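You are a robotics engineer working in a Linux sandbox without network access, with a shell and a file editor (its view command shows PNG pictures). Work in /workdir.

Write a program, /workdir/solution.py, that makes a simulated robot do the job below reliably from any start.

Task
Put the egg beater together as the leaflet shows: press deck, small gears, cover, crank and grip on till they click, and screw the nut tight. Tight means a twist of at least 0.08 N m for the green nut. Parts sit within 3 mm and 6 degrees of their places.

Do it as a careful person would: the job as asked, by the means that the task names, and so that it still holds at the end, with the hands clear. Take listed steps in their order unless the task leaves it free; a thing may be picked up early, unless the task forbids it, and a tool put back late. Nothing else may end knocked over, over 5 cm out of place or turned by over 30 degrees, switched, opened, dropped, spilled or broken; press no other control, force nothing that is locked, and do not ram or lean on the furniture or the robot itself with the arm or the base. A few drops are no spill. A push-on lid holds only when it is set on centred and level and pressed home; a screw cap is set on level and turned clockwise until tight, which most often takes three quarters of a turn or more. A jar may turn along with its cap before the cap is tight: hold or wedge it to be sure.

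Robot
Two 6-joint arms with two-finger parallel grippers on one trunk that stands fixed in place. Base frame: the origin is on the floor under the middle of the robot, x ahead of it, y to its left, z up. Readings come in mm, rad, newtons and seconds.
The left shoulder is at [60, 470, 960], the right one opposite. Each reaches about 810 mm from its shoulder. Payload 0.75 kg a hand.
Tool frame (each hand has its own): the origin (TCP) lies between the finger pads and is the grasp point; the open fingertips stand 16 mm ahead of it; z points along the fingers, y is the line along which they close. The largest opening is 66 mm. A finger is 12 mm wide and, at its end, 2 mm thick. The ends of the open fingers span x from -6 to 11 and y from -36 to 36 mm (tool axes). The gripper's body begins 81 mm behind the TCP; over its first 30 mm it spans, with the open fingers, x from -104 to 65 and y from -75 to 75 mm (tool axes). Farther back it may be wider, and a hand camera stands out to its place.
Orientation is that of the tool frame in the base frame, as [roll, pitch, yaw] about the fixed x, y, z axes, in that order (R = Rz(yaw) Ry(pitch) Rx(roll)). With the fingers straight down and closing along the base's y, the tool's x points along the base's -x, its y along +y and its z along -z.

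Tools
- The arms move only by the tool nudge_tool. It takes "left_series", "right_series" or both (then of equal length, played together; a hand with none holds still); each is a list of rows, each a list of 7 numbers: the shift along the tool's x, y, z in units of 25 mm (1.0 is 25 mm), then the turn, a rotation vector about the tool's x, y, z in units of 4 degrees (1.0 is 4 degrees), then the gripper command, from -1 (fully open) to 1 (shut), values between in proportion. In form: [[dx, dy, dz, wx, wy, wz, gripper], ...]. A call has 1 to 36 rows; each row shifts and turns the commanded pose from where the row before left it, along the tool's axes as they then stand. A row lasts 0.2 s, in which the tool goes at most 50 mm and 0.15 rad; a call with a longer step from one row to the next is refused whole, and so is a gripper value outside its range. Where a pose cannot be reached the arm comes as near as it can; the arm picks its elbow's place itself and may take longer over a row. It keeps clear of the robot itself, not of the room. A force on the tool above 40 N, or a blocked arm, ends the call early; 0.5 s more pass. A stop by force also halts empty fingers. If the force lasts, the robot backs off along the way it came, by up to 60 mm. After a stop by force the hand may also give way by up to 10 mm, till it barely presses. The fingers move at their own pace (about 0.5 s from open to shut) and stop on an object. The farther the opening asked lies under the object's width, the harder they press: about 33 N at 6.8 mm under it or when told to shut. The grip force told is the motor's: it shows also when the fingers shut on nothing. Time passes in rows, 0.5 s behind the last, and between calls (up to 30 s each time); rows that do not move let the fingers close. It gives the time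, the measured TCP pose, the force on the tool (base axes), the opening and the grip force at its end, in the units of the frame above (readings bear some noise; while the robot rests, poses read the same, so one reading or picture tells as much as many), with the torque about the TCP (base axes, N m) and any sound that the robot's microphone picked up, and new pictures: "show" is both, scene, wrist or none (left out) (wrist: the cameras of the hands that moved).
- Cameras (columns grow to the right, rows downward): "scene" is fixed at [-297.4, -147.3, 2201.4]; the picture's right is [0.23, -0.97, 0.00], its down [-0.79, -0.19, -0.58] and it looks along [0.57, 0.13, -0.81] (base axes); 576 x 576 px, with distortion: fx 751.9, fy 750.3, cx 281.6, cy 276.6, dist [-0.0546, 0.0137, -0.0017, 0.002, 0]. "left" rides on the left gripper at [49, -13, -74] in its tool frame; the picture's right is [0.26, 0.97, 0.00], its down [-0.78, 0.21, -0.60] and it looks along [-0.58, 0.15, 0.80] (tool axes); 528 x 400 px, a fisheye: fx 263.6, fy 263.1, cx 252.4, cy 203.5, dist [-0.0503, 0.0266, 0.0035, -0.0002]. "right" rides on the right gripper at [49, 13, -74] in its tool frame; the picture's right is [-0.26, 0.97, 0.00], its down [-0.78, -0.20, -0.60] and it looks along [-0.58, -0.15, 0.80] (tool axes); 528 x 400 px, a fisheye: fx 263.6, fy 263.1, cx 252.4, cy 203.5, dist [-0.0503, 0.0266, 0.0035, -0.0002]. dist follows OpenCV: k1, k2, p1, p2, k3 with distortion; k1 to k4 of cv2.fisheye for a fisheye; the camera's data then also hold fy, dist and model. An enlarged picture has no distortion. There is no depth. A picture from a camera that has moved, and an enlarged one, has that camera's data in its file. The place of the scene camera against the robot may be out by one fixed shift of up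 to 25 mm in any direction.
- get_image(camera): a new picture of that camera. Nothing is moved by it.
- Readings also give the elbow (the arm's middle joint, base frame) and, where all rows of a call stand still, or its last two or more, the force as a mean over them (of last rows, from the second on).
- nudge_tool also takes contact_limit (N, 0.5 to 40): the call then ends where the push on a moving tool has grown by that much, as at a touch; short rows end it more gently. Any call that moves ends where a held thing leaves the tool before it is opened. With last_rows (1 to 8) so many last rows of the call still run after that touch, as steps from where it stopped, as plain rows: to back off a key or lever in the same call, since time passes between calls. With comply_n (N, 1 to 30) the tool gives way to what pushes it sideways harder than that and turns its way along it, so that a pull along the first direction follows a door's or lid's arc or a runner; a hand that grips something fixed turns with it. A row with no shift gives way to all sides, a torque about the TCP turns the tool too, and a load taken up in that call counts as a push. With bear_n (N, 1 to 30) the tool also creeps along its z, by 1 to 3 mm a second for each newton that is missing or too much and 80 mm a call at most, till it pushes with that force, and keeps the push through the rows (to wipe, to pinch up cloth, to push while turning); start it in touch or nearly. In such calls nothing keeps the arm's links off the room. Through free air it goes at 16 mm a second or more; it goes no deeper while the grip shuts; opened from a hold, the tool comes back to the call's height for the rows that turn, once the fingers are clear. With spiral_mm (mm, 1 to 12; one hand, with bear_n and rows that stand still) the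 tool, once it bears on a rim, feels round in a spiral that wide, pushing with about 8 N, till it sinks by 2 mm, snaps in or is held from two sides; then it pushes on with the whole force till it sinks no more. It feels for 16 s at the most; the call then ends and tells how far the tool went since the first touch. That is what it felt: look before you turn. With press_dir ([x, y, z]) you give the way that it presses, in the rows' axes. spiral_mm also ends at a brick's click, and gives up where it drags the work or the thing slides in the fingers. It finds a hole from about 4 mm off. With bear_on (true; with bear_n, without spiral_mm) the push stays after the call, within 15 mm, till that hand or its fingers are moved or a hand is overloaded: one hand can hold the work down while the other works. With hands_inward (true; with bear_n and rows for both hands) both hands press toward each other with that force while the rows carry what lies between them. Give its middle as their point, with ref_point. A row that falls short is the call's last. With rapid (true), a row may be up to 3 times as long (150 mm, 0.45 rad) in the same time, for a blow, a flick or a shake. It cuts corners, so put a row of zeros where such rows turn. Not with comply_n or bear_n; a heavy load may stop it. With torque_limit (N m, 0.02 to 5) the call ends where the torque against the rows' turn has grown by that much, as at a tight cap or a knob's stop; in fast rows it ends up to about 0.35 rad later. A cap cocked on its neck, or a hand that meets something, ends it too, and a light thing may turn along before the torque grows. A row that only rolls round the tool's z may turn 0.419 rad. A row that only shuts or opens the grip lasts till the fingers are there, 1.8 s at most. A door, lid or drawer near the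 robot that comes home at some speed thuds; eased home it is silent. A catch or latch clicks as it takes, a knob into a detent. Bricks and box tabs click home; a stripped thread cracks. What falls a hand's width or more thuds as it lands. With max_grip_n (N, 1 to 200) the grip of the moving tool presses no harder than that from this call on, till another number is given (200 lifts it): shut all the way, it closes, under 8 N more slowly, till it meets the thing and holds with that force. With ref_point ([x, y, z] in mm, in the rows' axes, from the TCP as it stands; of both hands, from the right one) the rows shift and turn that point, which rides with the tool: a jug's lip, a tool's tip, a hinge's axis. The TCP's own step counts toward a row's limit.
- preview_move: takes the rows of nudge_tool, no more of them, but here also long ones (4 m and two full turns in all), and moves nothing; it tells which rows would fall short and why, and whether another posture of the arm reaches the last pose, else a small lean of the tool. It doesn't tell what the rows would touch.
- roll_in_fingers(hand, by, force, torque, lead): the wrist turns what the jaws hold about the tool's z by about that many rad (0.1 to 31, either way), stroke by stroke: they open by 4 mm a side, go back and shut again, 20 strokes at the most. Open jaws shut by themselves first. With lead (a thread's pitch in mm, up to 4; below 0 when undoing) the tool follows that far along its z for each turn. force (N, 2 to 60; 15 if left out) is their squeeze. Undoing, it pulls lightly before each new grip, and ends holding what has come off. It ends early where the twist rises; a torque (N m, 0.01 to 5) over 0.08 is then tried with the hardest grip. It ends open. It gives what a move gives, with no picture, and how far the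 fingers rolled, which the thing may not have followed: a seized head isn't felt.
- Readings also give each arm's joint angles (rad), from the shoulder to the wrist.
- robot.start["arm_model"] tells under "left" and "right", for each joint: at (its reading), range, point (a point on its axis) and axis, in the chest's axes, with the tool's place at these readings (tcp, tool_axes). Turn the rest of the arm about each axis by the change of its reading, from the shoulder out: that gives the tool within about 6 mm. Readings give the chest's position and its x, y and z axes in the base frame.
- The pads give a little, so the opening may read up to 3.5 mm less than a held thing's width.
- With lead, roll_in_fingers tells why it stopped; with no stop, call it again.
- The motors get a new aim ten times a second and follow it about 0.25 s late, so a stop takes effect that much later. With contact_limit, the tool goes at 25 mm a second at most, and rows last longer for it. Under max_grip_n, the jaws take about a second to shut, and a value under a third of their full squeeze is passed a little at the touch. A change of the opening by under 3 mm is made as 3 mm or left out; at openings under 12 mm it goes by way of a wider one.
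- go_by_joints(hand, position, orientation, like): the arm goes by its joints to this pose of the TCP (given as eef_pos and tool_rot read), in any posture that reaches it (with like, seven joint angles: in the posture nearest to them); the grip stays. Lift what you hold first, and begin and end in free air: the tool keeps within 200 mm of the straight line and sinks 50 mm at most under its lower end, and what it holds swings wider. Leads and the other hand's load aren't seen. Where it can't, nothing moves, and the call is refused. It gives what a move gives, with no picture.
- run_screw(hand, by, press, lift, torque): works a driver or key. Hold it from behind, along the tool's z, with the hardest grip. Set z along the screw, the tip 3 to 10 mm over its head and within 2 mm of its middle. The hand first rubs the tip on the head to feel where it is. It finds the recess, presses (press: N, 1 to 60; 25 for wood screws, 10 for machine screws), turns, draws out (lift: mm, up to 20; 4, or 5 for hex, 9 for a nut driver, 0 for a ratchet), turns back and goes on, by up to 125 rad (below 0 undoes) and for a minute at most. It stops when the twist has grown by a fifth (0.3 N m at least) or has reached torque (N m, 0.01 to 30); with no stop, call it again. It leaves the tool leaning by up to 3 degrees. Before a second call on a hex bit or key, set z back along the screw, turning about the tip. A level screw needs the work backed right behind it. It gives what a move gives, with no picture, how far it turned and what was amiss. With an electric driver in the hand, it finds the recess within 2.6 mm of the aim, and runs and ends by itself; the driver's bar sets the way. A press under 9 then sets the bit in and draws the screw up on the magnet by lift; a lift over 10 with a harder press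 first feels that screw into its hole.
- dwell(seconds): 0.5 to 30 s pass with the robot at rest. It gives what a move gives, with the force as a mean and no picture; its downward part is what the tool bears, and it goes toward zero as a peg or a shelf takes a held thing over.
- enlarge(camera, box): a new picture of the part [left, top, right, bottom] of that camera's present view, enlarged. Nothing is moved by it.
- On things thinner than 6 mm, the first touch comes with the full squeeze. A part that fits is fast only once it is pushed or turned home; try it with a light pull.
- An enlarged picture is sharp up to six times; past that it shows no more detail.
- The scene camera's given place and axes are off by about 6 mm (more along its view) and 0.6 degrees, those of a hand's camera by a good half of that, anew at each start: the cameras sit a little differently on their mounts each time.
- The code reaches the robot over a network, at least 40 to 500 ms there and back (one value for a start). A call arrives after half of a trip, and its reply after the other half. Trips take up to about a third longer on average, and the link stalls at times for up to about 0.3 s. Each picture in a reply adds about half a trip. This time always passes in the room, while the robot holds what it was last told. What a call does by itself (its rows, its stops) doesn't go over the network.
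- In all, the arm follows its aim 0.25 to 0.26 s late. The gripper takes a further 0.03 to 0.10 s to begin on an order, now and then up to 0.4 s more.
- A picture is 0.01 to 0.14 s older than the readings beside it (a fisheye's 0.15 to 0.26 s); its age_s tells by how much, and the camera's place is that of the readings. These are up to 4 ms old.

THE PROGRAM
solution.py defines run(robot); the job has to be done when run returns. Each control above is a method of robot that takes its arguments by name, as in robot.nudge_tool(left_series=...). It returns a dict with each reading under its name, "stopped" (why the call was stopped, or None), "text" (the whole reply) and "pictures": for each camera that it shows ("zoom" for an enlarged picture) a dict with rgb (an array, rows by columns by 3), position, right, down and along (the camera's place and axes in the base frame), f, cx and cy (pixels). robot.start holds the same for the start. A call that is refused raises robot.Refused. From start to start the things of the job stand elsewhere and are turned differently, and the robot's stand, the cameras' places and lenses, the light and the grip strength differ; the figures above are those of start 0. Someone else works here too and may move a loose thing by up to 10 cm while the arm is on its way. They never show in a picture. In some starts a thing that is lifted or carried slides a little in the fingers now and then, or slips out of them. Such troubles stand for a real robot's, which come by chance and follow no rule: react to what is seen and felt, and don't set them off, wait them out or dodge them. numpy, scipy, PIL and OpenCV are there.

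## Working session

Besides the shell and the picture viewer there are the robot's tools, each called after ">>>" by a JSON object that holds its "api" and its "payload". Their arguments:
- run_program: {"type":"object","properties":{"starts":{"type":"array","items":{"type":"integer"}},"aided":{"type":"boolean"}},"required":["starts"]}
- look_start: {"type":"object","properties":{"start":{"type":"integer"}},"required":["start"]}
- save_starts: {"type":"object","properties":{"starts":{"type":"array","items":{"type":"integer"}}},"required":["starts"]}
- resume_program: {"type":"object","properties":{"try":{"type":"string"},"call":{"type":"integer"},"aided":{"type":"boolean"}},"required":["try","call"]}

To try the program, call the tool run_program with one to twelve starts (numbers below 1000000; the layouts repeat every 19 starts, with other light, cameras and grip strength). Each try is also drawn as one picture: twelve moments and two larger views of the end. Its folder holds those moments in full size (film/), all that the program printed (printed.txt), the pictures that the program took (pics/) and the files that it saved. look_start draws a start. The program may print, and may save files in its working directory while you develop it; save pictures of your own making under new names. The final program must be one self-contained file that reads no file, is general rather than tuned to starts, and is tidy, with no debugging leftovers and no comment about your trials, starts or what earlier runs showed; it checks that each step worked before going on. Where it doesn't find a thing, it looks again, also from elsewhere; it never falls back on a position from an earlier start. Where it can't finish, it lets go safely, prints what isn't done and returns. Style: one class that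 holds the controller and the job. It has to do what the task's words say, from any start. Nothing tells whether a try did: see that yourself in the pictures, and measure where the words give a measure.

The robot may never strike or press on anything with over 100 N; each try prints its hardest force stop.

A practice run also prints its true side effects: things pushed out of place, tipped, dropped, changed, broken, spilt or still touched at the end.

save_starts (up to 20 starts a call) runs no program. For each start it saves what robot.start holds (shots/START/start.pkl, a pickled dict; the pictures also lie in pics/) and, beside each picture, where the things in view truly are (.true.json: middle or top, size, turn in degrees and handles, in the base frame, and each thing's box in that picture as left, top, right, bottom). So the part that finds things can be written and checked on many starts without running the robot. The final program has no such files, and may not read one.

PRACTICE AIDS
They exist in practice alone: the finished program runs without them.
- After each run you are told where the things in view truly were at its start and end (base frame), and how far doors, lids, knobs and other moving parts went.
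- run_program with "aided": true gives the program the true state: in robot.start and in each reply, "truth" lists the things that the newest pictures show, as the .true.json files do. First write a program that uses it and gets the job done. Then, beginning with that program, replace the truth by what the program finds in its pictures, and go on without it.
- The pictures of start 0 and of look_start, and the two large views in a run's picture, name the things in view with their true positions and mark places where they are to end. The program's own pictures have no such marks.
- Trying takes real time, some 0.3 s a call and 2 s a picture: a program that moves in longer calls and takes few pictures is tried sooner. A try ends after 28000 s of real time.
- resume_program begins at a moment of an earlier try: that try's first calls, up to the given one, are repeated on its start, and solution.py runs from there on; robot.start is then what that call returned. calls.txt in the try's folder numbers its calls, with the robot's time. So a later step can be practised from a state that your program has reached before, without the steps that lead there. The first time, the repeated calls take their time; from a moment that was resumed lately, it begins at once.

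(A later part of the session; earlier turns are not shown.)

```bash
cd /workdir; cat src/a_head.py src/a_shapes.py
```

```text
"""Assemble the egg beater: whisks, deck, drive gear, small gears, cover, crank, grip and nut.

Lengths are mm and angles rad. The arms calibrate themselves on the worktop's grain; all poses
are then true ones, as the hand cameras see them.
"""
from contextlib import suppress
from types import SimpleNamespace as Record

import cv2
import numpy as np
from scipy.spatial import cKDTree
from scipy.spatial.transform import Rotation

HANDS = ("left", "right")
OTHER = {"left": "right", "right": "left"}
MOVING = [0, 1, 3, 4, 5, 6]
TOP = 900.0
UP = np.array([0.0, 0.0, 1.0])
STAR = np.r_[np.eye(3), -np.eye(3)]
DEG = np.pi / 180
SPINS = np.arange(0, 360, 10) * DEG


def turn(vector):
    """The rotation matrix of a rotation vector."""
    return cv2.Rodrigues(np.asarray(vector, float))[0]


def turn_of(matrix):
    """The rotation vector of a rotation matrix."""
    return Rotation.from_matrix(matrix).as_rotvec()


def apart(pose, other):
    """The shift and the turn that lead from the other pose to this one."""
    return np.r_[pose[0] - other[0], turn_of(pose[1] @ other[1].T)]


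def unit(v):
    return v / np.maximum(np.linalg.norm(v, axis=-1, keepdims=True), 1e-12)


def square_up(matrix):
    u, _, vt = np.linalg.svd(matrix)
    return u @ vt


def wrap(angle, period=2 * np.pi):
    return (angle + period / 2) % period - period / 2


def among(thing, things):
    return any(thing is other for other in things)


def heading(angle):
    return np.array([np.cos(angle), np.sin(angle), 0.0])


def bearing(v):
    return np.arctan2(v[1], v[0])


def righting(axis):
    """The least turn that makes an axis point straight up."""
    return turn(unit(np.cross(axis, UP)) * np.arccos(np.clip(axis[2], -1, 1)))


def leaning(lean, azimuth, roll=0.0):
    """Tool axes with the fingers leaning from straight down toward the azimuth."""
    z = np.sin(lean) * heading(azimuth) - np.cos(lean) * UP
    y = heading(azimuth + np.pi / 2)
    return np.c_[np.cross(y, z), y, z] @ turn([0, 0, roll])


def to_pixels(view, local):
    """Pixels of points that are given in a camera's own axes."""
    x, y, z = local[..., 0], local[..., 1], local[..., 2]
    if view.dist is None:
        scale = 1 / np.maximum(z, 1e-3)
    else:
        radius = np.hypot(x, y) + 1e-9
        angle = np.arctan2(radius, z)
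        scale = angle * np.polyval([*view.dist[::-1], 1], angle ** 2) / radius
    return np.stack([x * scale, y * scale], -1) * view.focal + view.centre


def project(view, points):
    return to_pixels(view, (np.asarray(points, float) - view.place) @ view.axes)


def sample(image, pixels, outside=0):
    pixels = pixels.astype(np.float32)
    return cv2.remap(image, pixels[..., 0], pixels[..., 1], cv2.INTER_LINEAR,
                     borderMode=cv2.BORDER_CONSTANT, borderValue=(outside,) * 4)


def blur(image, sigma):
    return cv2.GaussianBlur(image, (0, 0), sigma)


def widen(mask, size):
    return cv2.dilate(mask.astype(np.uint8), np.ones((size, size), np.uint8)) > 0


# The part of the worktop that is mapped, one cell to the millimetre.
GRID = np.stack([*np.mgrid[180:720, -620:460], np.full((540, 1080), TOP)], -1).astype(float)
CELLS = GRID[::2, ::2]

# Spreads of an arm's errors: joint zeros, sag, base shift, camera shift, camera turn, base tilt.
ERROR_SPREAD = np.r_[[4 * DEG] * 6, [0.3 * DEG] * 3, [6.0] * 3, [4.0] * 3, [0.4 * DEG] * 5]

# Poses from which the worktop is surveyed: the TCP, then lean, azimuth and roll in degrees.
SURVEY = {
    "left": [(270, 370, 1130, -5, 0, 0), (330, 330, 1130, 15, -15, 0), (300, 260, 1120, -5, -10, 0),
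             (330, 210, 1110, 20, -60, -35), (340, 70, 1110, 5, -20, 0),
             (420, 60, 1085, 42, -55, 0), (400, 170, 1090, 35, -25, 25), (330, 150, 1120, 12, -90, -30)],
    "right": [(300, -340, 1110, -5, 0, 0), (360, -400, 1090, 22, 20, 40), (300, -130, 1110, 0, 0, 0),
              (380, -250, 1100, 20, 0, -10), (430, -110, 1070, 42, 50, 0), (420, -260, 1050, 40, 60, 25),
              (350, -90, 1100, 18, 85, 25)],
}
PARK = {"left": np.array([250.0, 330.0, 1170.0]), "right": np.array([270.0, -370.0, 1150.0])}

# Reading less command of each joint while it turns backward and forward, and how that grows with
# the level distance of the TCP from the joint.
PLAY = np.array([[0.18, 0.2, 0.9, 0.12, 0.2, 0.22], [-0.15, -0.2, -0.08, -0.18, -0.27, -0.2]]) * DEG
SAG = np.array([[0, 4.05, 0, 2.5, 1.8, 0], [0, 0.7, 0, 2.5, 1.8, 0]]) * DEG / 1000
# Turns of the joints that are too small to matter, and the joints' stiffness in N mm a rad.
STILL = np.array([0.015, 0.04, 0.03, 0.08, 0.04, 0.1]) * DEG
STIFFNESS = np.array([190.0, 265.0, 280.0, 60.0, 95.0, 25.0]) * 1000
# How far the wrist may be from the shoulder.
REACH = 596.0

# For each part: how high above its foot it is held and its width there; the height of its foot over
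# the worktop when it is home, when it first meets what it goes on, and when it is brought over the
# beater; whether it clicks.
PARTS = {kind: Record(**dict(zip(("height", "width", "seat", "gate", "entry", "clicks"), row))) for kind, *row in (
    ("jar", 0, 0, 0, 0, 0, False),
    ("whisk", 82, 6, 9, 24, 102, False),
    ("deck", 33, 10, 84, 109, 124, True),
    ("drive", 19, 20, 97.6, 155.5, 165, False),
    ("gear", 10, 14, 98, 117, 130, True),
    ("cover", 26, 32, 97.6, 134, 162, True),
    ("crank", 2.5, 28, 132, 155.5, 165, True),
    ("grip", 7, 18, 140, 159, 168, True),
    ("nut", 4, 26, 150.7, 155.5, 166, False))}
# How each part looks from above: its tint and the spread of that, the radius that it fills and the
# radius beyond which it ends.
LOOKS = {kind: Record(**dict(zip(("tint", "spread", "inner", "outer"), row))) for kind, *row in (
    ("deck", (-0.24, 0.11, 0.95), (0.15, 0.15, 0.3), 62, 70),
    ("cover", (0.75, 0.04, 0.25), (0.24, 0.2, 0.55), 48, 58),
    ("jar", (0.27, 0.05, 0.12), (0.13, 0.1, 0.35), 60, 68),
    ("rack", (-0.02, -0.23, 0.3), (0.14, 0.09, 0.35), 24, 62),
    ("crank", (-0.24, 0.11, 0.95), (0.15, 0.15, 0.35), 12, 48),
    ("drive", (-0.65, 0.65, -0.15), (0.25, 0.25, 0.7), 14, 32),
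    ("gear", (0.0, -1.1, 0.15), (0.25, 0.35, 0.7), 7, 16),
    ("nut", (-0.7, -0.57, 0.4), (0.25, 0.25, 0.7), 10, 19),
    ("grip", (0.85, 0.0, 0.0), (0.22, 0.2, 0.5), 8, 22),
    ("whisk", (-0.2, 0.1, 0.6), (0.15, 0.15, 0.35), 14, 62))}
# How a part may rest on the worktop if not upright: the tilt of its axis and the height of its foot.
RESTS = {"grip": [(87 * DEG, 9.15)], "whisk": [(93 * DEG, 22.0)]}
# The least share of a part's edges that a fit has to find in whole pictures and in enlarged ones.
SEEN, PLAIN = 0.3, 0.4
# How far from the model's edges a fit looks for those seen, round by round.
WIDTHS = np.geomspace(1.2, 0.11, 13)
# The pushes, in newtons, with which a part is eased on, slid down its pin and made to click, and
# with which the beater is held down.
EASY, GUIDED, FIRM, STEADY = 3.0, 8.0, 31.0, 14.0
# The height of the nut's foot over the worktop when it has been screwed down on the crank.
SCREWED = 145.0
# The steps in which the nut is turned, and the rise of the twist, in N m, at which it counts as tight:
# twice the twist that is asked for, as the reading is coarse.
NOTCH = 10 * DEG
TIGHT = 0.16


class Trouble(Exception):
    """A step cannot be finished."""



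def circle(x, y, radius, z):
    """The corners of a level circle; the radius may be a function of the angle."""
    angles = np.linspace(0, 2 * np.pi, 193)
    radii = radius(angles) if callable(radius) else radius
    return np.c_[x + radii * np.cos(angles), y + radii * np.sin(angles), z + 0 * angles]


def teeth(count):
    """The edges of a gear's teeth."""
    pitch = 0.625 * count
    tooth = np.array([[pitch - 1.55, -1.15, 8], [pitch + 1.25, -0.42, 8], [pitch + 1.25, 0.42, 8],
                      [pitch - 1.55, 1.15, 8]])
    edges = [tooth, (tooth - 8 * UP)[1:3], [tooth[1], tooth[1] - 8 * UP], [tooth[2], tooth[2] - 8 * UP]]
    return [edge @ turn([0, 0, 2 * np.pi * k / count]) for k in range(count) for edge in edges]


def shape(lathes, edges=(), blocks=(), bulk=(), period=0.0, wires=()):
    """A part's form, with its origin in the middle of its foot.

    lathes: (x, [(radius, z), ...]), turned solids that show edges and hide things.
    edges: further edges, each as a chain of corners.
    blocks: (x, radius, low z, high z), further cylinders that hide things.
    bulk: further such cylinders, which are only in the hands' way.
    period: the turn after which the part looks the same; 0 if it is round.
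    wires: the middle lines of thin wires, each as a chain of corners.
    """
    edges, blocks, cones = list(edges), list(blocks), []
    for x, profile in lathes:
        edges += [circle(x, 0, radius, z) for radius, z in profile]
        for (r0, z0), (r1, z1) in zip(profile, profile[1:]):
            if z1 > z0:
                cones.append((x, r0, z0, r1, z1))
                blocks.append((x, min(r0, r1), z0, z1))
    points, tangents = map(np.concatenate, zip(*[along(edge) for edge in edges]))
    return Record(points=points, tangents=tangents, cones=cones, blocks=blocks, bulk=blocks + list(bulk),
                  wires=[along(wire, 1.0) for wire in wires], period=period,
                  middle=np.array([19 * (period > 4), 0, points[:, 2].max() / 2]))


def along(corners, gap=0.5):
    """Evenly spaced points on a chain of corners, and its direction there."""
    corners = np.asarray(corners, float)
    steps = np.diff(corners, axis=0)
    ends = np.cumsum(np.linalg.norm(steps, axis=1))
    count = max(1, round(ends[-1] / gap))
    at = (np.arange(count) + 0.5) * ends[-1] / count
    piece = np.searchsorted(ends, at)
    tangents = unit(steps[piece])
    return corners[piece + 1] - tangents * (ends[piece] - at)[:, None], tangents


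def flutes(angles):
    return 12.75 + 0.45 * np.cos(12 * angles)


SIDES = (-30.0, 30.0)
WIRE = 0.85
LOOP = [(5.3, 13.3), (17.4, 17), (22.5, 28.7), (20.8, 51.5), (4.1, 72)]
SHAPES = {
    "jar": shape([(x, [(7.5, 4.3), (7.5, 7.3), (2, 7.3), (2, 21), (1.3, 23)]) for x in SIDES],
                 [circle(0, 0, radius, z) for radius, z in ((64, 0), (64, 4), (64, 92), (61, 92))],
                 bulk=[(0, 64, 0, 92)], period=np.pi),
    "rack": shape([], [[(-60, -26, 14), (60, -26, 14), (60, 26, 14), (-60, 26, 14), (-60, -26, 14)]],
                  bulk=[(x, 29, 0, 14) for x in (-42, -14, 14, 42)] + [(x, 3, 0, 30) for x in (-38, 38)],
                  period=np.pi),
    "whisk": shape([(0, [(6.5, 0), (6.5, 16), (3, 20.3), (3, 104.3), (1.1, 108)])],
                   bulk=[(0, 25, 12, 62), (0, 12, 62, 75)], period=np.pi / 3,
                   wires=[[radius * heading(k * np.pi / 3) + z * UP for radius, z in LOOP] for k in range(6)]),
    "deck": shape([(0, [(60, 0), (60, 8), (66, 8), (66, 13)]),
                   (0, [(5, 13), (5, 58.3), (4, 59.5), (3, 59.5), (3, 69.8), (1.7, 71.4)])],
                  [circle(x, 0, 3.65, 13) for x in SIDES] + [circle(0, 0, 43.4, 19.4), circle(0, 0, 46.4, 18)],
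                  bulk=[(0, 46.4, 13, 19.4)], period=np.pi),
    "drive": shape([(0, [(10, 8), (10, 33.5), (9.3, 34.2), (8, 34.2), (8, 45.2), (7.2, 46)])],
                   [circle(0, 0, 5.3, 46), *teeth(32)], [(0, 19.5, 0, 8)], [(0, 21, 0, 8)], np.pi / 16),
    "gear": shape([(0, [(7, 8), (7, 18)])], [circle(0, 0, 3.15, 18), *teeth(16)],
                  [(0, 9.5, 0, 8)], [(0, 11, 0, 8)], np.pi / 8),
    "cover": shape([(0, [(51, 0), (51, 23), (50, 24), (16, 24), (16, 32), (15, 33)])],
                   [circle(0, 0, 10.6, 33)]),
    "crank": shape([(0, [(14.1, 0), (14.1, 12)]), (50, [(3, 8), (3, 25.3), (2, 26.7)])],
                   [circle(0, 0, 8.2, 12)] + [[(14, y, z), (58, y, z)] for y in (-7, 7) for z in (0.5, 7.7)],
                   [(x, 6.9, 0, 7.6) for x in range(13, 55, 5)], [(53, 9.5, 0, 8)], 2 * np.pi),
    "grip": shape([(0, [(9.15, 0), (9.15, 20.5), (10.55, 24.5), (9.3, 28.5), (5, 30.5)])],
                  [circle(0, 0, 3.3, 0)], bulk=[(0, 10.6, 21, 29)]),
    "nut": shape([], [circle(0, 0, flutes, 0.8), circle(0, 0, flutes, 13), circle(0, 0, 10, 16)]
                 + [[13.2 * heading(k * np.pi / 6) + z * UP for z in (1, 13)] for k in range(12)],
                 [(0, 12.2, 0, 13), (0, 10, 13, 16)], [(0, 13.2, 0, 14)], np.pi / 6),
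}


def part(kind, place, axes=np.eye(3)):
    """A part at a pose, with the grasps tried on it; its edges count only from its floor up, a height over its foot."""
    return Record(kind=kind, place=np.array(place, float), axes=np.array(axes, float), floor=0.0, tried=[])


def is_lying(thing):
    return thing.axes[2, 2] < 0.7


def middle(thing):
    return thing.place + thing.axes @ SHAPES[thing.kind].middle


def outline(thing, eye, stride):
    """Points along a part's edges as seen from the eye, and their tangents."""
    model = SHAPES[thing.kind]
    eye = (eye - thing.place) @ thing.axes
    pieces = [(model.points, model.tangents)]
    for x, r0, z0, r1, z1 in model.cones:
        toward = eye - [x, 0, z0]
        cosine = (r0 + (r1 - r0) / (z1 - z0) * toward[2]) / np.hypot(*toward[:2])
        for side in (-1, 1) * (abs(cosine) < 0.9).item():
            out = heading(bearing(toward) + side * np.arccos(cosine))
            pieces.append(along([[x, 0, z0] + r0 * out, [x, 0, z1] + r1 * out]))
    for points, tangents in model.wires:
        out = WIRE * unit(np.cross(tangents, eye - points))
        pieces += [(points + out, tangents), (points - out, tangents)]
    points, tangents = (np.concatenate(piece)[::stride] for piece in zip(*pieces))
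    above = points[:, 2] >= thing.floor
    return thing.place + points[above] @ thing.axes.T, tangents[above] @ thing.axes.T


def hidden_by(thing, points, eye):
    """Which points a part hides from the eye."""
    start = (points - thing.place) @ thing.axes
    ray = (eye - points) @ thing.axes + 1e-9
    hidden = np.zeros(len(points), bool)
    for x, radius, low, high in SHAPES[thing.kind].blocks:
        ends = (np.array([[low + 0.03], [high - 0.03]]) - start[:, 2]) / ray[:, 2]
        first, last = np.maximum(ends.min(0), 0), np.minimum(ends.max(0), 1)
        flat = start[:, :2] - [x, 0]
        nearest = np.clip(-(flat * ray[:, :2]).sum(1) / (ray[:, :2] ** 2).sum(1), first, last)
        hidden |= (first < last) & (np.linalg.norm(flat + nearest[:, None] * ray[:, :2], axis=1)
                                    < radius - 0.05)
    return hidden


def distance_to(thing, points):
    """How far points are from a part; below 0 inside it."""
    local = (points - thing.place) @ thing.axes
    gaps = []
    for x, radius, low, high in SHAPES[thing.kind].bulk:
        aside = np.hypot(local[:, 0] - x, local[:, 1]) - radius
        if thing.kind == "jar":
            aside = np.maximum(aside, -3 - aside)
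        over = np.maximum(low - local[:, 2], local[:, 2] - high)
        gaps.append(np.where(np.minimum(aside, over) > 0, np.hypot(aside, over), np.maximum(aside, over)))
    return np.min(gaps, axis=0)


# The fingertip's lower corner, and one finger as half-spaces a x + b y + c z <= d with y from its
# inner face outward, both in the tool's axes.
TIP = np.array([8.5, 0.0, 15.5])
FINGER = np.array([[0, -1, 0, 0.5], [0, 0, 1, 17], [0, 0, -1, 75], [0, 1, 0.45, 10.7],
                   [1, 0, 0.28, 14], [-1, 0, 0.36, 10.5]])


def box(*sides, gap=12):
    """Points that fill a box."""
    return np.stack(np.meshgrid(*[np.linspace(low, high, 2 + int((high - low) / gap))
                                  for low, high in sides]), -1).reshape(-1, 3)


FINGER_POINTS = np.concatenate([
    box((-3.5 - 0.36 * back, 8.5 + 0.3 * back), (0, min(2.3 + 0.43 * back, 27)), (15.5 - back,) * 2,
        gap=4 + back / 8) for back in (0, 3, 6, 10, 14, 19, 24, 30, 37, 45, 53, 62, 75)])
BODY_POINTS = np.concatenate([box((40, 64), (-24, 24), (-90, -69)), box((-112, -55), (-24, 24), (-134, -95), gap=20),
                              box((-30, 28), (-72, 72), (-110, -70), gap=20),
                              box((-30, 30), (-30, 30), (-230, -130), gap=31)])


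def hand_points(opening):
    """Points that stand for a hand, in the tool's axes."""
    finger = FINGER_POINTS + [0, opening / 2, 0]
    return np.concatenate([finger, finger * [1, -1, 1], BODY_POINTS])


def part_points(thing):
    """Points that stand for a part."""
    rims = [circle(x, 0, radius, z)[::8] for x, radius, *levels in SHAPES[thing.kind].bulk for z in levels]
    return thing.place + np.concatenate(rims) @ thing.axes.T


def hidden_by_fingers(hand, points, eye):
    """Which points the fingers of a hand, given as (TCP, axes, opening), hide from the eye."""
    tcp, axes, opening = hand
    hidden = np.zeros(len(points), bool)
    for side in (-1, 1):
        mirror = np.array([1, side, 1])
        start = (points - tcp) @ axes * mirror - [0, opening / 2, 0]
        ray = (eye - points) @ axes * mirror
        room, rate = FINGER[:, 3] - start @ FINGER[:, :3].T, ray @ FINGER[:, :3].T + 1e-12
        first = np.where(rate < 0, room / rate, 0).max(1)
        last = np.where(rate > 0, room / rate, 1).min(1)
        hidden |= np.maximum(first, 0) < np.minimum(last, 1)
    return hidden


def shown(view, points):
    """Which points, of an array of any shape, a whole picture shows from near enough."""
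    pixels = project(view, points)
    seen = ((pixels > 0) & (pixels < np.array(view.rgb.shape[1::-1]) - 1)).all(-1)
    seen &= (np.linalg.norm(pixels - view.centre, axis=-1) < 265) & (np.linalg.norm(points - view.place, axis=-1) < 450)
    for hand in view.hands:
        seen[seen] = ~hidden_by_fingers(hand, points[seen], view.place)
    return seen


def contrast(view, sigma):
    """The picture's colour gradients, by columns and by rows."""
    cache = vars(view).setdefault("gradients", {})
    if sigma not in cache:
        smooth = blur(np.sqrt(view.rgb.astype(np.float32) + 8), sigma)
        grey = smooth.mean(2, keepdims=True)
        smooth = grey + 1.6 * (smooth - grey)
        cache[sigma] = [cv2.Sobel(smooth, cv2.CV_32F, *order, scale=sigma / 8)
                        for order in ((1, 0), (0, 1))]
    return cache[sigma]


def edge_strength(view, pixels, normals, sigma):
    """How plainly an edge with these normals runs through these pixels, from 0 to 1."""
    by_x, by_y = (sample(image, pixels) for image in contrast(view, sigma))
    nx, ny = normals[:, None, :1], normals[:, None, 1:]
    across = ((by_x * nx + by_y * ny) ** 2).sum(2)
    along = ((by_y * nx - by_x * ny) ** 2).sum(2)
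    strength = np.sqrt(np.maximum(across - 3 * along, 0))
    return strength / (strength + 0.35)


def visible_edges(view, thing, scene):
    """The edge points of a part that the view shows, with their pixels and normals."""
    scale = view.focal[0] / np.linalg.norm(thing.place - view.place)
    points, tangents = outline(thing, view.place, max(1, round(9 / scale)))
    pixels = project(view, points)
    seen = ((pixels > 4) & (pixels < np.array(view.rgb.shape[1::-1]) - 5)).all(1)
    seen &= (points - view.place) @ view.axes[:, 2] > 10
    for other in scene:
        seen[seen] = ~hidden_by(other, points[seen], view.place)
    for hand in view.hands:
        seen[seen] = ~hidden_by_fingers(hand, points[seen], view.place)
    ahead = unit(project(view, points + 0.01 * tangents) - pixels)
    return points[seen], pixels[seen], (ahead[:, ::-1] * [1, -1])[seen]


def pixel_slopes(view, points):
    """How the pixels of points move with the points."""
    pixels = project(view, points)
    return np.stack([project(view, points + 0.01 * axis) - pixels for axis in np.eye(3)], -1) / 0.01


def displace(thing, shift, spin, pivot):
    rotation = turn(spin)
    thing.place = pivot + rotation @ (thing.place - pivot) + shift
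    thing.axes = rotation @ thing.axes


def search(views, things, scene, reach, spins=(UP * 0,), axes=np.eye(3), pivot=None):
    """Shift parts together, within the reach along three axes, and turn them to where most edges show.

    Returns the shift and a score of the edges.
    """
    step = max(0.4, max(reach) / 10)
    shifts = np.stack(np.meshgrid(*[np.arange(-int(r / step), int(r / step) + 1) * step
                                    for r in reach]), -1).reshape(-1, 3) @ axes.T
    scores = np.zeros((len(spins), len(shifts)))
    pivot = middle(things[0]) if pivot is None else pivot
    for score, spin in zip(scores, spins):
        for thing in things:
            displace(thing, 0, spin, pivot)
        for view in views:
            for thing in things:
                points, pixels, normals = visible_edges(view, thing, scene)
                if len(points):
                    few = slice(None, None, 1 + len(points) // 200)
                    moved = pixels[few, None] + shifts @ pixel_slopes(view, points[few]).transpose(0, 2, 1)
                    scale = view.focal[0] / np.linalg.norm(thing.place - view.place)
                    sigma = int(np.clip(0.45 * step * scale + 0.5, 1, 4))
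                    score += (edge_strength(view, moved, normals[few], sigma) - 0.15).sum(0) * few.step
        for thing in things:
            displace(thing, 0, -spin, pivot)
    scores *= 1 - 0.06 * (shifts ** 2).sum(1) / max(reach) ** 2
    spin, shift = np.unravel_index(scores.argmax(), scores.shape)
    for thing in things:
        displace(thing, shifts[shift], spins[spin], pivot)
    return shifts[shift], scores.max()


def glance(view, things, scene, reach):
    """How far across one view parts lie from where they are thought to, and the score of their edges there."""
    shift, score = search([view], things, scene, (reach, reach, 0), axes=view.axes)
    for thing in things:
        thing.place = thing.place - shift
    return np.r_[(shift @ view.axes)[:2], score]


def triangulate(views, groups, glances):
    """Shift groups of parts, and the second of two views a little, to suit the glances at them."""
    rows, sides = [np.diag([0.25] * 3 * len(groups) + [0.6] * 3)], [np.zeros(3 * len(groups) + 3)]
    for g, pair in enumerate(glances):
        for v, (view, (*shift, score)) in enumerate(zip(views, pair)):
            weight = 3 * np.clip(score / 25, 0, 1)
            rows.append(weight * np.kron(np.r_[np.eye(len(groups))[g], -v], view.axes.T[:2]))
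            sides.append(weight * np.array(shift))
    shifts = np.linalg.lstsq(np.concatenate(rows), np.concatenate(sides), rcond=None)[0].reshape(-1, 3)
    for things, shift in zip([*groups, views[1:]], shifts):
        for thing in things:
            thing.place = thing.place + shift


def yaws(span, step):
    """Turns about the vertical, spread over the span."""
    count = max(1, round(span / step))
    return (np.arange(count) - count // 2)[:, None] * span / count * UP


def fit(views, groups, scene, widths=WIDTHS, slack=8.0):
    """Move groups of parts, and all views but the first a little, until the edges lie on those seen.

    A group is (parts, pivot, spreads of the shift and the turn in base axes). For each group and
    view, the number of edge points found and the number sought are returned.
    """
    loose = slack * np.array([0.25] * 3 + [0.05 * DEG] * 3)
    spreads = np.concatenate([group[2] for group in groups] + [0 * loose] + [loose] * (len(views) - 1))
    total = np.zeros(len(spreads))
    found = np.zeros((len(groups), len(views), 2))
    for width in widths:
        normal, pull = np.eye(len(total)), -total
        found[:] = 0
        for v, view in enumerate(views):
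            for g, (things, pivot, _) in enumerate(groups):
                for thing in things:
                    points, pixels, normals = visible_edges(view, thing, scene)
                    if not len(points):
                        continue
                    slopes = np.einsum("na,nai->ni", normals, pixel_slopes(view, points))
                    scale = np.linalg.norm(slopes, axis=1).mean()
                    offsets, weights = nearest_edges(view, pixels, normals, max(width * scale, 1.0))
                    found[g, v] += (weights > 0.2).sum(), len(points)
                    rows = np.zeros((len(points), len(total)))
                    rows[:, 6 * g:6 * g + 6] = np.c_[slopes, np.cross(points - pivot, slopes)]
                    at = 6 * (len(groups) + v)
                    rows[:, at:at + 6] = -np.c_[slopes, np.cross(points - view.place, slopes)]
                    rows *= spreads
                    weights = weights / max(width * scale, 1.5) ** 2
                    normal += (rows * weights[:, None]).T @ rows
                    pull = pull + rows.T @ (weights * offsets)
        step = np.linalg.solve(normal, pull) * (1.4 if width > 0.2 else 1)
        total = total + step
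        step = (step * spreads).reshape(-1, 6)
        for (things, pivot, _), change in zip(groups, step):
            for thing in things:
                displace(thing, change[:3], change[3:], pivot)
        for view, change in zip(views, step[len(groups):]):
            displace(view, change[:3], change[3:], view.place)
    return found


def share(found):
    """The share of the edge points sought that a fit found."""
    return found[..., 0].sum() / max(found[..., 1].sum(), 1)


def nearest_edges(view, pixels, normals, width):
    """For each edge point, the offset in pixels to the edge that it most likely is, and its weight."""
    offsets = np.arange(-int(2.5 * width) - 2, int(2.5 * width) + 3, dtype=float)
    tangents = normals[:, ::-1] * [-1, 1]
    strength = np.mean([edge_strength(view, (pixels + shift * tangents)[:, None]
                                      + offsets[:, None] * normals[:, None], normals, 1)
                        for shift in (-2.0, 0.0, 2.0)], 0)
    before, middle, after = strength[:, :-2], strength[:, 1:-1], strength[:, 2:]
    peaks = (middle > before) & (middle >= after)
    fine = offsets[1:-1] + peaks * (after - before) / (2 * np.maximum(2 * middle - before - after, 1e-6))
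    merit = peaks * middle * np.exp(-0.5 * (fine / width) ** 2)
    best = np.arange(len(pixels)), merit.argmax(1)
    return fine[best], merit[best]
```

```bash
cd /workdir; cat src/c_find.py src/d_choose.py
```

```text
    # ---- Finding the parts ----

    @staticmethod
    def layers(views, points):
        """The logarithm of the colours that each view shows at a grid of points."""
        return np.ma.array([np.log(sample(view.rgb, project(view, points)) + np.float32(8)) for view in views],
                           mask=[np.dstack([widen(~shown(view, points), 3)] * 3) for view in views])

    def balance(self, views):
        """Note the colour in which each view shows the worktop."""
        layers = self.layers(views, GRID[160:360:4, 170:900:4]).reshape(len(views), -1, 3)
        grounds = np.ma.median(layers, 1, keepdims=True)
        for _ in range(3):
            common = np.ma.median(layers - grounds, 0)
            grounds = np.ma.median(layers - common + np.ma.median(common, 0), 1, keepdims=True)
        for view, ground in zip(views, grounds.filled(4)):
            view.ground = ground

    def tints(self, views, points):
        """Redness, blueness and lightness against the worktop, as most views show them at a grid of points."""
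        layers = self.layers(views, points) - np.array([view.ground for view in views])[:, None]
        red, green, blue = np.ma.median(layers, 0).filled(-3).transpose(2, 0, 1)
        return np.dstack([red - green, blue - green, (red + green + blue) / 3]).astype(np.float32)

    def map_area(self, tints):
        """Note where the worktop begins, where the hob does and where the leaflet's foot runs."""
        bare = (np.abs(blur(tints, 1.0) + [0, 0, 0.15]) < [0.15, 0.1, 0.5]).all(2)
        x, y = CELLS[..., 0], CELLS[..., 1]
        share = bare[:, np.abs(y[0] + 130) < 320].mean(1)
        runs = np.cumsum(share < 0.33)
        rows = x[(runs == np.bincount(runs, share).argmax()) & (share >= 0.33), 0]
        rear = (x > rows[-1] - 170) & (x < rows[-1] - 10)
        bands = ((y + 0.4 * x + 1000) / 4).astype(int)[rear]
        left = 4 * np.flatnonzero(np.bincount(bands, bare[rear]) > 60)[-1] - 1000
        self.area = Record(front=rows[0], back=rows[-1] - 8, left=left - 12)

    def inside(self, points, margin):
        """Which points are over the free strip of the worktop, by a margin."""
        x, y = points[..., 0], points[..., 1]
        return (x > self.area.front + margin) & (x < self.area.back - margin) & (y + 0.4 * x < self.area.left - margin)

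    @staticmethod
    def likeness(tints, *kinds):
        """How much each cell has the colour of one of these parts, from 0 to 1."""
        return np.max([np.exp(-0.5 * (((tints - LOOKS[kind].tint) / LOOKS[kind].spread) ** 2).sum(2))
                       for kind in kinds], 0)

    @staticmethod
    def patches(likeness, looks):
        """The middles of the best few patches that fill a part's disc and leave a ring round it empty."""
        radius = np.linalg.norm(np.mgrid[-45:46, -45:46] * 2.0, axis=0)
        disc, ring = radius <= looks.inner, np.abs(radius - looks.outer - 5) < 5
        score = cv2.filter2D(likeness, -1, disc / disc.sum() - 1.5 * ring / ring.sum(),
                             borderType=cv2.BORDER_CONSTANT)
        labels = cv2.connectedComponents(np.uint8(widen(likeness > 0.3, 3)))[1]
        spots = []
        while len(spots) < 3 and score.max() > 0.2:
            peak = CELLS[np.unravel_index(score.argmax(), score.shape)]
            near = np.linalg.norm(CELLS - peak, axis=2)
            patch = np.isin(labels, labels[near <= looks.inner]) & (labels > 0) & (near < 1.6 * looks.outer)
            spots.append(CELLS[patch].mean(0) if looks.outer > 1.5 * looks.inner and patch.any() else peak)
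            score[near < 1.6 * looks.outer] = 0
        return spots

    def pin_down(self, things, views, reach, spins=(UP * 0,)):
        """Fit parts that stand together to the nearest whole pictures; the share of their edges that was found."""
        spot = middle(things[0])
        near = sorted((view for view in views if shown(view, spot[None])[0]),
                      key=lambda view: np.linalg.norm(view.place - spot))[:7]
        if len(near) < 2:
            return 0.0
        scene = things + [thing for thing in self.things if thing.kind not in [other.kind for other in things]]
        if len(spins) > 1:
            search(near, things, scene, (reach, reach, 0), spins)
        search(near, things, scene, (reach, reach, 0))
        found = fit(near, [(things, spot, [3, 3, 0.3, 0, 0, 0.1])], scene, np.geomspace(2, 0.8, 5), 1.5)
        self.show("pin", near[:0], things, found)
        return share(found)

    def key(self, thing, views, height):
        """Turn a part to the two marks, pins or holes, that it has at a height."""
        angles = np.arange(360) * DEG
        rings = np.array([[radius * heading(angle) + height * UP for angle in angles] for radius in (28, 30, 32)])
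        tints = self.tints(views, thing.place + rings).mean(0)
        odd = np.linalg.norm((tints - np.median(tints, 0)) * [2, 2, 1], axis=1)
        odd = blur(np.tile(odd[:180] + odd[180:], 3)[None], 10)[0, 180:360]
        thing.axes = turn(wrap(angles[odd.argmax()] - bearing(thing.axes[:, 0]), np.pi) * UP) @ thing.axes

    def find_beater(self, views):
        """Find the jar with all that is on it: where it was, or else by the colour of its topmost broad part."""
        jar = self.built[0]
        kinds = [thing.kind for thing in self.built]
        kind, height = next(mark for mark in (("cover", 121), ("drive", 105), ("deck", 97), ("jar", 7))
                            if mark[0] in kinds)
        likeness = self.likeness(self.tints(views, CELLS + height * UP), kind) * self.inside(CELLS, -20)
        for spot in [jar.place, *self.patches(likeness, LOOKS[kind])]:
            moved = [Record(**vars(thing)) for thing in self.built]
            for thing in moved:
                thing.place = thing.place + spot - jar.place
            if self.pin_down(moved, views, 10) > SEEN:
                if kinds == ["jar"]:
                    self.key(moved[0], views, height)
                spins = yaws(2 * np.pi, 0.1) if "crank" in kinds else yaws(np.pi * (len(kinds) > 1), 0.05)
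                if self.pin_down(moved, views, 1.5, spins) > 1.5 * SEEN:
                    for thing, found in zip(self.built, moved):
                        thing.place, thing.axes = found.place, found.axes
                    return
        raise Trouble("the jar is not seen")

    def find(self, thing, views, tints, least=SEEN):
        """Find a part on the worktop by its colour and its edges; False if it is not seen."""
        free = self.inside(CELLS, 0)
        for other in self.things:
            free &= distance_to(other, CELLS.reshape(-1, 3) + 3 * UP).reshape(free.shape) > 8
        best = 0.0
        for spot in self.patches(self.likeness(tints, thing.kind) * free, LOOKS[thing.kind]):
            for tilt, height in [(0, 0), *RESTS.get(thing.kind, ())]:
                roll = turn(SHAPES[thing.kind].period / 2 * (tilt > 0) * UP)
                guess = part(thing.kind, spot + height * UP, turn([0, tilt, 0]) @ roll)
                guess.place[:2] += (spot - middle(guess))[:2]
                span = 2 * np.pi if tilt else {"crank": 2 * np.pi, "rack": np.pi}.get(thing.kind, 0)
                merit = self.pin_down([guess], views, 10, yaws(span, 0.15))
                if merit > best:
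                    best, thing.place, thing.axes = merit, guess.place, guess.axes
            if best > 0.55:
                break
        if thing.kind == "deck":
            self.key(thing, views, 13)
        return best > least

    def find_whisk(self, whisk, views):
        """Find a whisk on a pin of the rack or, if it has fallen, on the worktop; False if it is not seen."""
        for rack in self.every("rack"):
            for x in (-38, 38):
                whisk.place, whisk.axes = rack.place + rack.axes @ [x, 0, 14], rack.axes
                taken = any(np.linalg.norm(other.place - whisk.place) < 20 for other in self.things)
                if not taken and self.pin_down([whisk], views, 4, yaws(np.pi / 3, 0.1)) > 0.4:
                    return True
        return self.find(whisk, views, self.tints(views, CELLS + 20 * UP), 0.48)

    def every(self, kind):
        return [thing for thing in self.parts if thing.kind == kind]

    def take_stock(self, views):
        """Find the beater in a survey's views and, if both hands took part, all that is still loose."""
        self.balance(views)
        if len({view.hand for view in views}) < 2:
            return self.find_beater(views)
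        tints = self.tints(views, CELLS + 7 * UP)
        self.map_area(tints)
        self.things = list(self.built)
        self.find_beater(views)
        for thing in self.parts:
            if not among(thing, self.things):
                if self.find_whisk(thing, views) if thing.kind == "whisk" else self.find(thing, views, tints):
                    self.things.append(thing)


    # ---- Choosing a grasp ----

    @staticmethod
    def grasp_pose(thing, grasp):
        """The tool's pose for a grasp, which is (lean, azimuth, roll); if the part lies, the azimuth is a tilt."""
        lean, azimuth, roll = grasp
        spot = thing.place + PARTS[thing.kind].height * thing.axes[:, 2]
        if not is_lying(thing):
            axes = leaning(lean, azimuth)
            return spot + heading(azimuth) - axes @ TIP, axes
        axes = turn(azimuth * thing.axes[:, 2]) @ leaning(lean, bearing(-thing.axes[:, 2]), roll)
        depth = min(9.0, spot[2] - TOP - 3.3 - 16 * abs(azimuth)) - 6 * abs(np.sin(lean))
        return spot - depth * UP - axes @ (TIP - [6, 0, 0]), axes

    def grasps(self, hand, thing):
        """The ways in which a hand might take a part."""
        if is_lying(thing):
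            return [(lean * DEG, tilt * DEG, roll) for lean in range(-50, 56, 5) for roll in (0, np.pi)
                    for tilt in ((0, -10, 10) if lean in (-15, 0, 15) else (0,))]
        azimuths = (round(self.azimuth(hand, thing.place) / (10 * DEG)) + np.arange(-8, 9)) * 10 * DEG
        if thing.kind == "crank":
            azimuths = azimuths[np.abs(wrap(azimuths - bearing(thing.axes[:, 0]), np.pi)) < 30 * DEG]
        return [(lean * DEG, azimuth, 0) for lean in range(30, 66, 5) for azimuth in azimuths]

    def ease(self, hand, place, axes, thing, rise, margin):
        """How well a hand that holds a part comes down to a pose: 0 at best, -inf if not at all."""
        stretch = self.stretch(hand, place + rise * UP, axes)
        if stretch > REACH or any(self.posture(hand, place + z * UP, axes) is None for z in (0, rise)):
            return -np.inf
        points = [place + z * UP + hand_points(PARTS[thing.kind].width + spare) @ axes.T
                  for z, spare in ((0, 0), (0, margin), (12, margin), (25, margin))]
        room = self.clearance(np.concatenate(points), [thing], 12)
        if room < 1.5:
            return -np.inf
        aside = axes[:, 2] @ heading(self.azimuth(hand, place) + np.pi / 2) / 0.45
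        return -(aside ** 2 + 6 / room - 0.5 + (max(stretch - 540, 0) / 45) ** 2)

    def choose(self, thing, goals, known=None):
        """The best way to carry a part to one of the goals, each of which has a merit of its own."""
        known = {} if known is None else known
        best = Record(ease=-np.inf)
        for hand in HANDS:
            picks = []
            for grasp in self.grasps(hand, thing):
                place, axes = self.grasp_pose(thing, grasp)
                failures = sum(side == hand and np.abs(wrap(np.subtract(grasp, old))).max() < 12 * DEG
                               for side, old in thing.tried)
                tilted = is_lying(thing) and grasp[1] != 0
                picks.append((0.5 * self.ease(hand, place, axes, thing, 20, 12) - failures - tilted, grasp))
            for ease, grasp in sorted(picks, reverse=True):
                if ease <= best.ease:
                    break
                place, axes = self.grasp_pose(thing, grasp)
                for goal in goals:
                    spin = goal.axes @ thing.axes.T
                    pose = goal.place + spin @ (place - thing.place), spin @ axes
                    merit = ease + goal.merit
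                    if goal.rise > 0:
                        merit -= ((pose[1][2, 2] + 0.67) / 0.26) ** 2 + 9 * (pose[1][2, 0] > 0)
                    key = (hand, *np.round(pose[0]), *np.round(20 * pose[1].ravel()))
                    if merit > best.ease and key not in known:
                        known[key] = self.ease(hand, *pose, thing, goal.rise or 20, 4)
                    if merit > best.ease and merit + known[key] > best.ease:
                        best = Record(ease=merit + known[key], hand=hand, grasp=grasp, goal=goal, tool=pose[1])
        return best

    @staticmethod
    def goals(thing, place, spins, rise):
        """Poses of a part at a place, turned by these spins; upright if it is to come down from a rise."""
        axes = righting(thing.axes[:, 2]) @ thing.axes if rise else thing.axes
        return [Record(place=place, axes=turn(spin * UP) @ axes, rise=rise, merit=0.0) for spin in spins]

    def free_spots(self, thing):
        """Places among the parts' first ones where a part could be put down, the handiest first."""
        spots = [thing.place] * bool(thing.place[2] < TOP + 12)
        grid = GRID[::35, ::35].reshape(-1, 3)
        grid = grid[self.inside(grid, 45)] + (thing.place[2] - TOP) * is_lying(thing) * UP
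        for spot in sorted(grid, key=lambda spot: np.linalg.norm(spot[:2] - [370, 0])):
            points = part_points(part(thing.kind, spot + 30 * UP, thing.axes))
            if self.clearance(np.r_[points, points - 8 * UP] * [1, 1, 0] + (TOP + 25) * UP, [thing]) >= 25:
                spots.append(spot)
        return spots

    def plan(self, thing, goals_of):
        """The best way to carry a part to its goal or, if there is no good one, to a handier place."""
        known = {}
        direct = self.choose(thing, goals_of(thing), known)
        best = Record(ease=direct.ease + 3)
        keyed = is_lying(thing) or thing.kind in ("deck", "crank")
        for spot in self.free_spots(thing)[:12]:
            if best.ease > -5:
                break
            for spins in np.arange(0, 360, 30)[:, None] * DEG if keyed else [SPINS]:
                stops = self.goals(thing, spot, spins, 0)
                first = self.choose(thing, stops)
                if first.ease > best.ease:
                    was, thing.place, thing.axes = (thing.place, thing.axes), spot, first.goal.axes
                    first.ease = 0.3 * first.ease + self.choose(thing, goals_of(thing), known).ease
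                    thing.place, thing.axes = was
                    best = max(best, first, key=lambda way: way.ease)
        if best.ease == -np.inf:
            raise Trouble(f"the {thing.kind} cannot be reached")
        return best if hasattr(best, "hand") else direct
```

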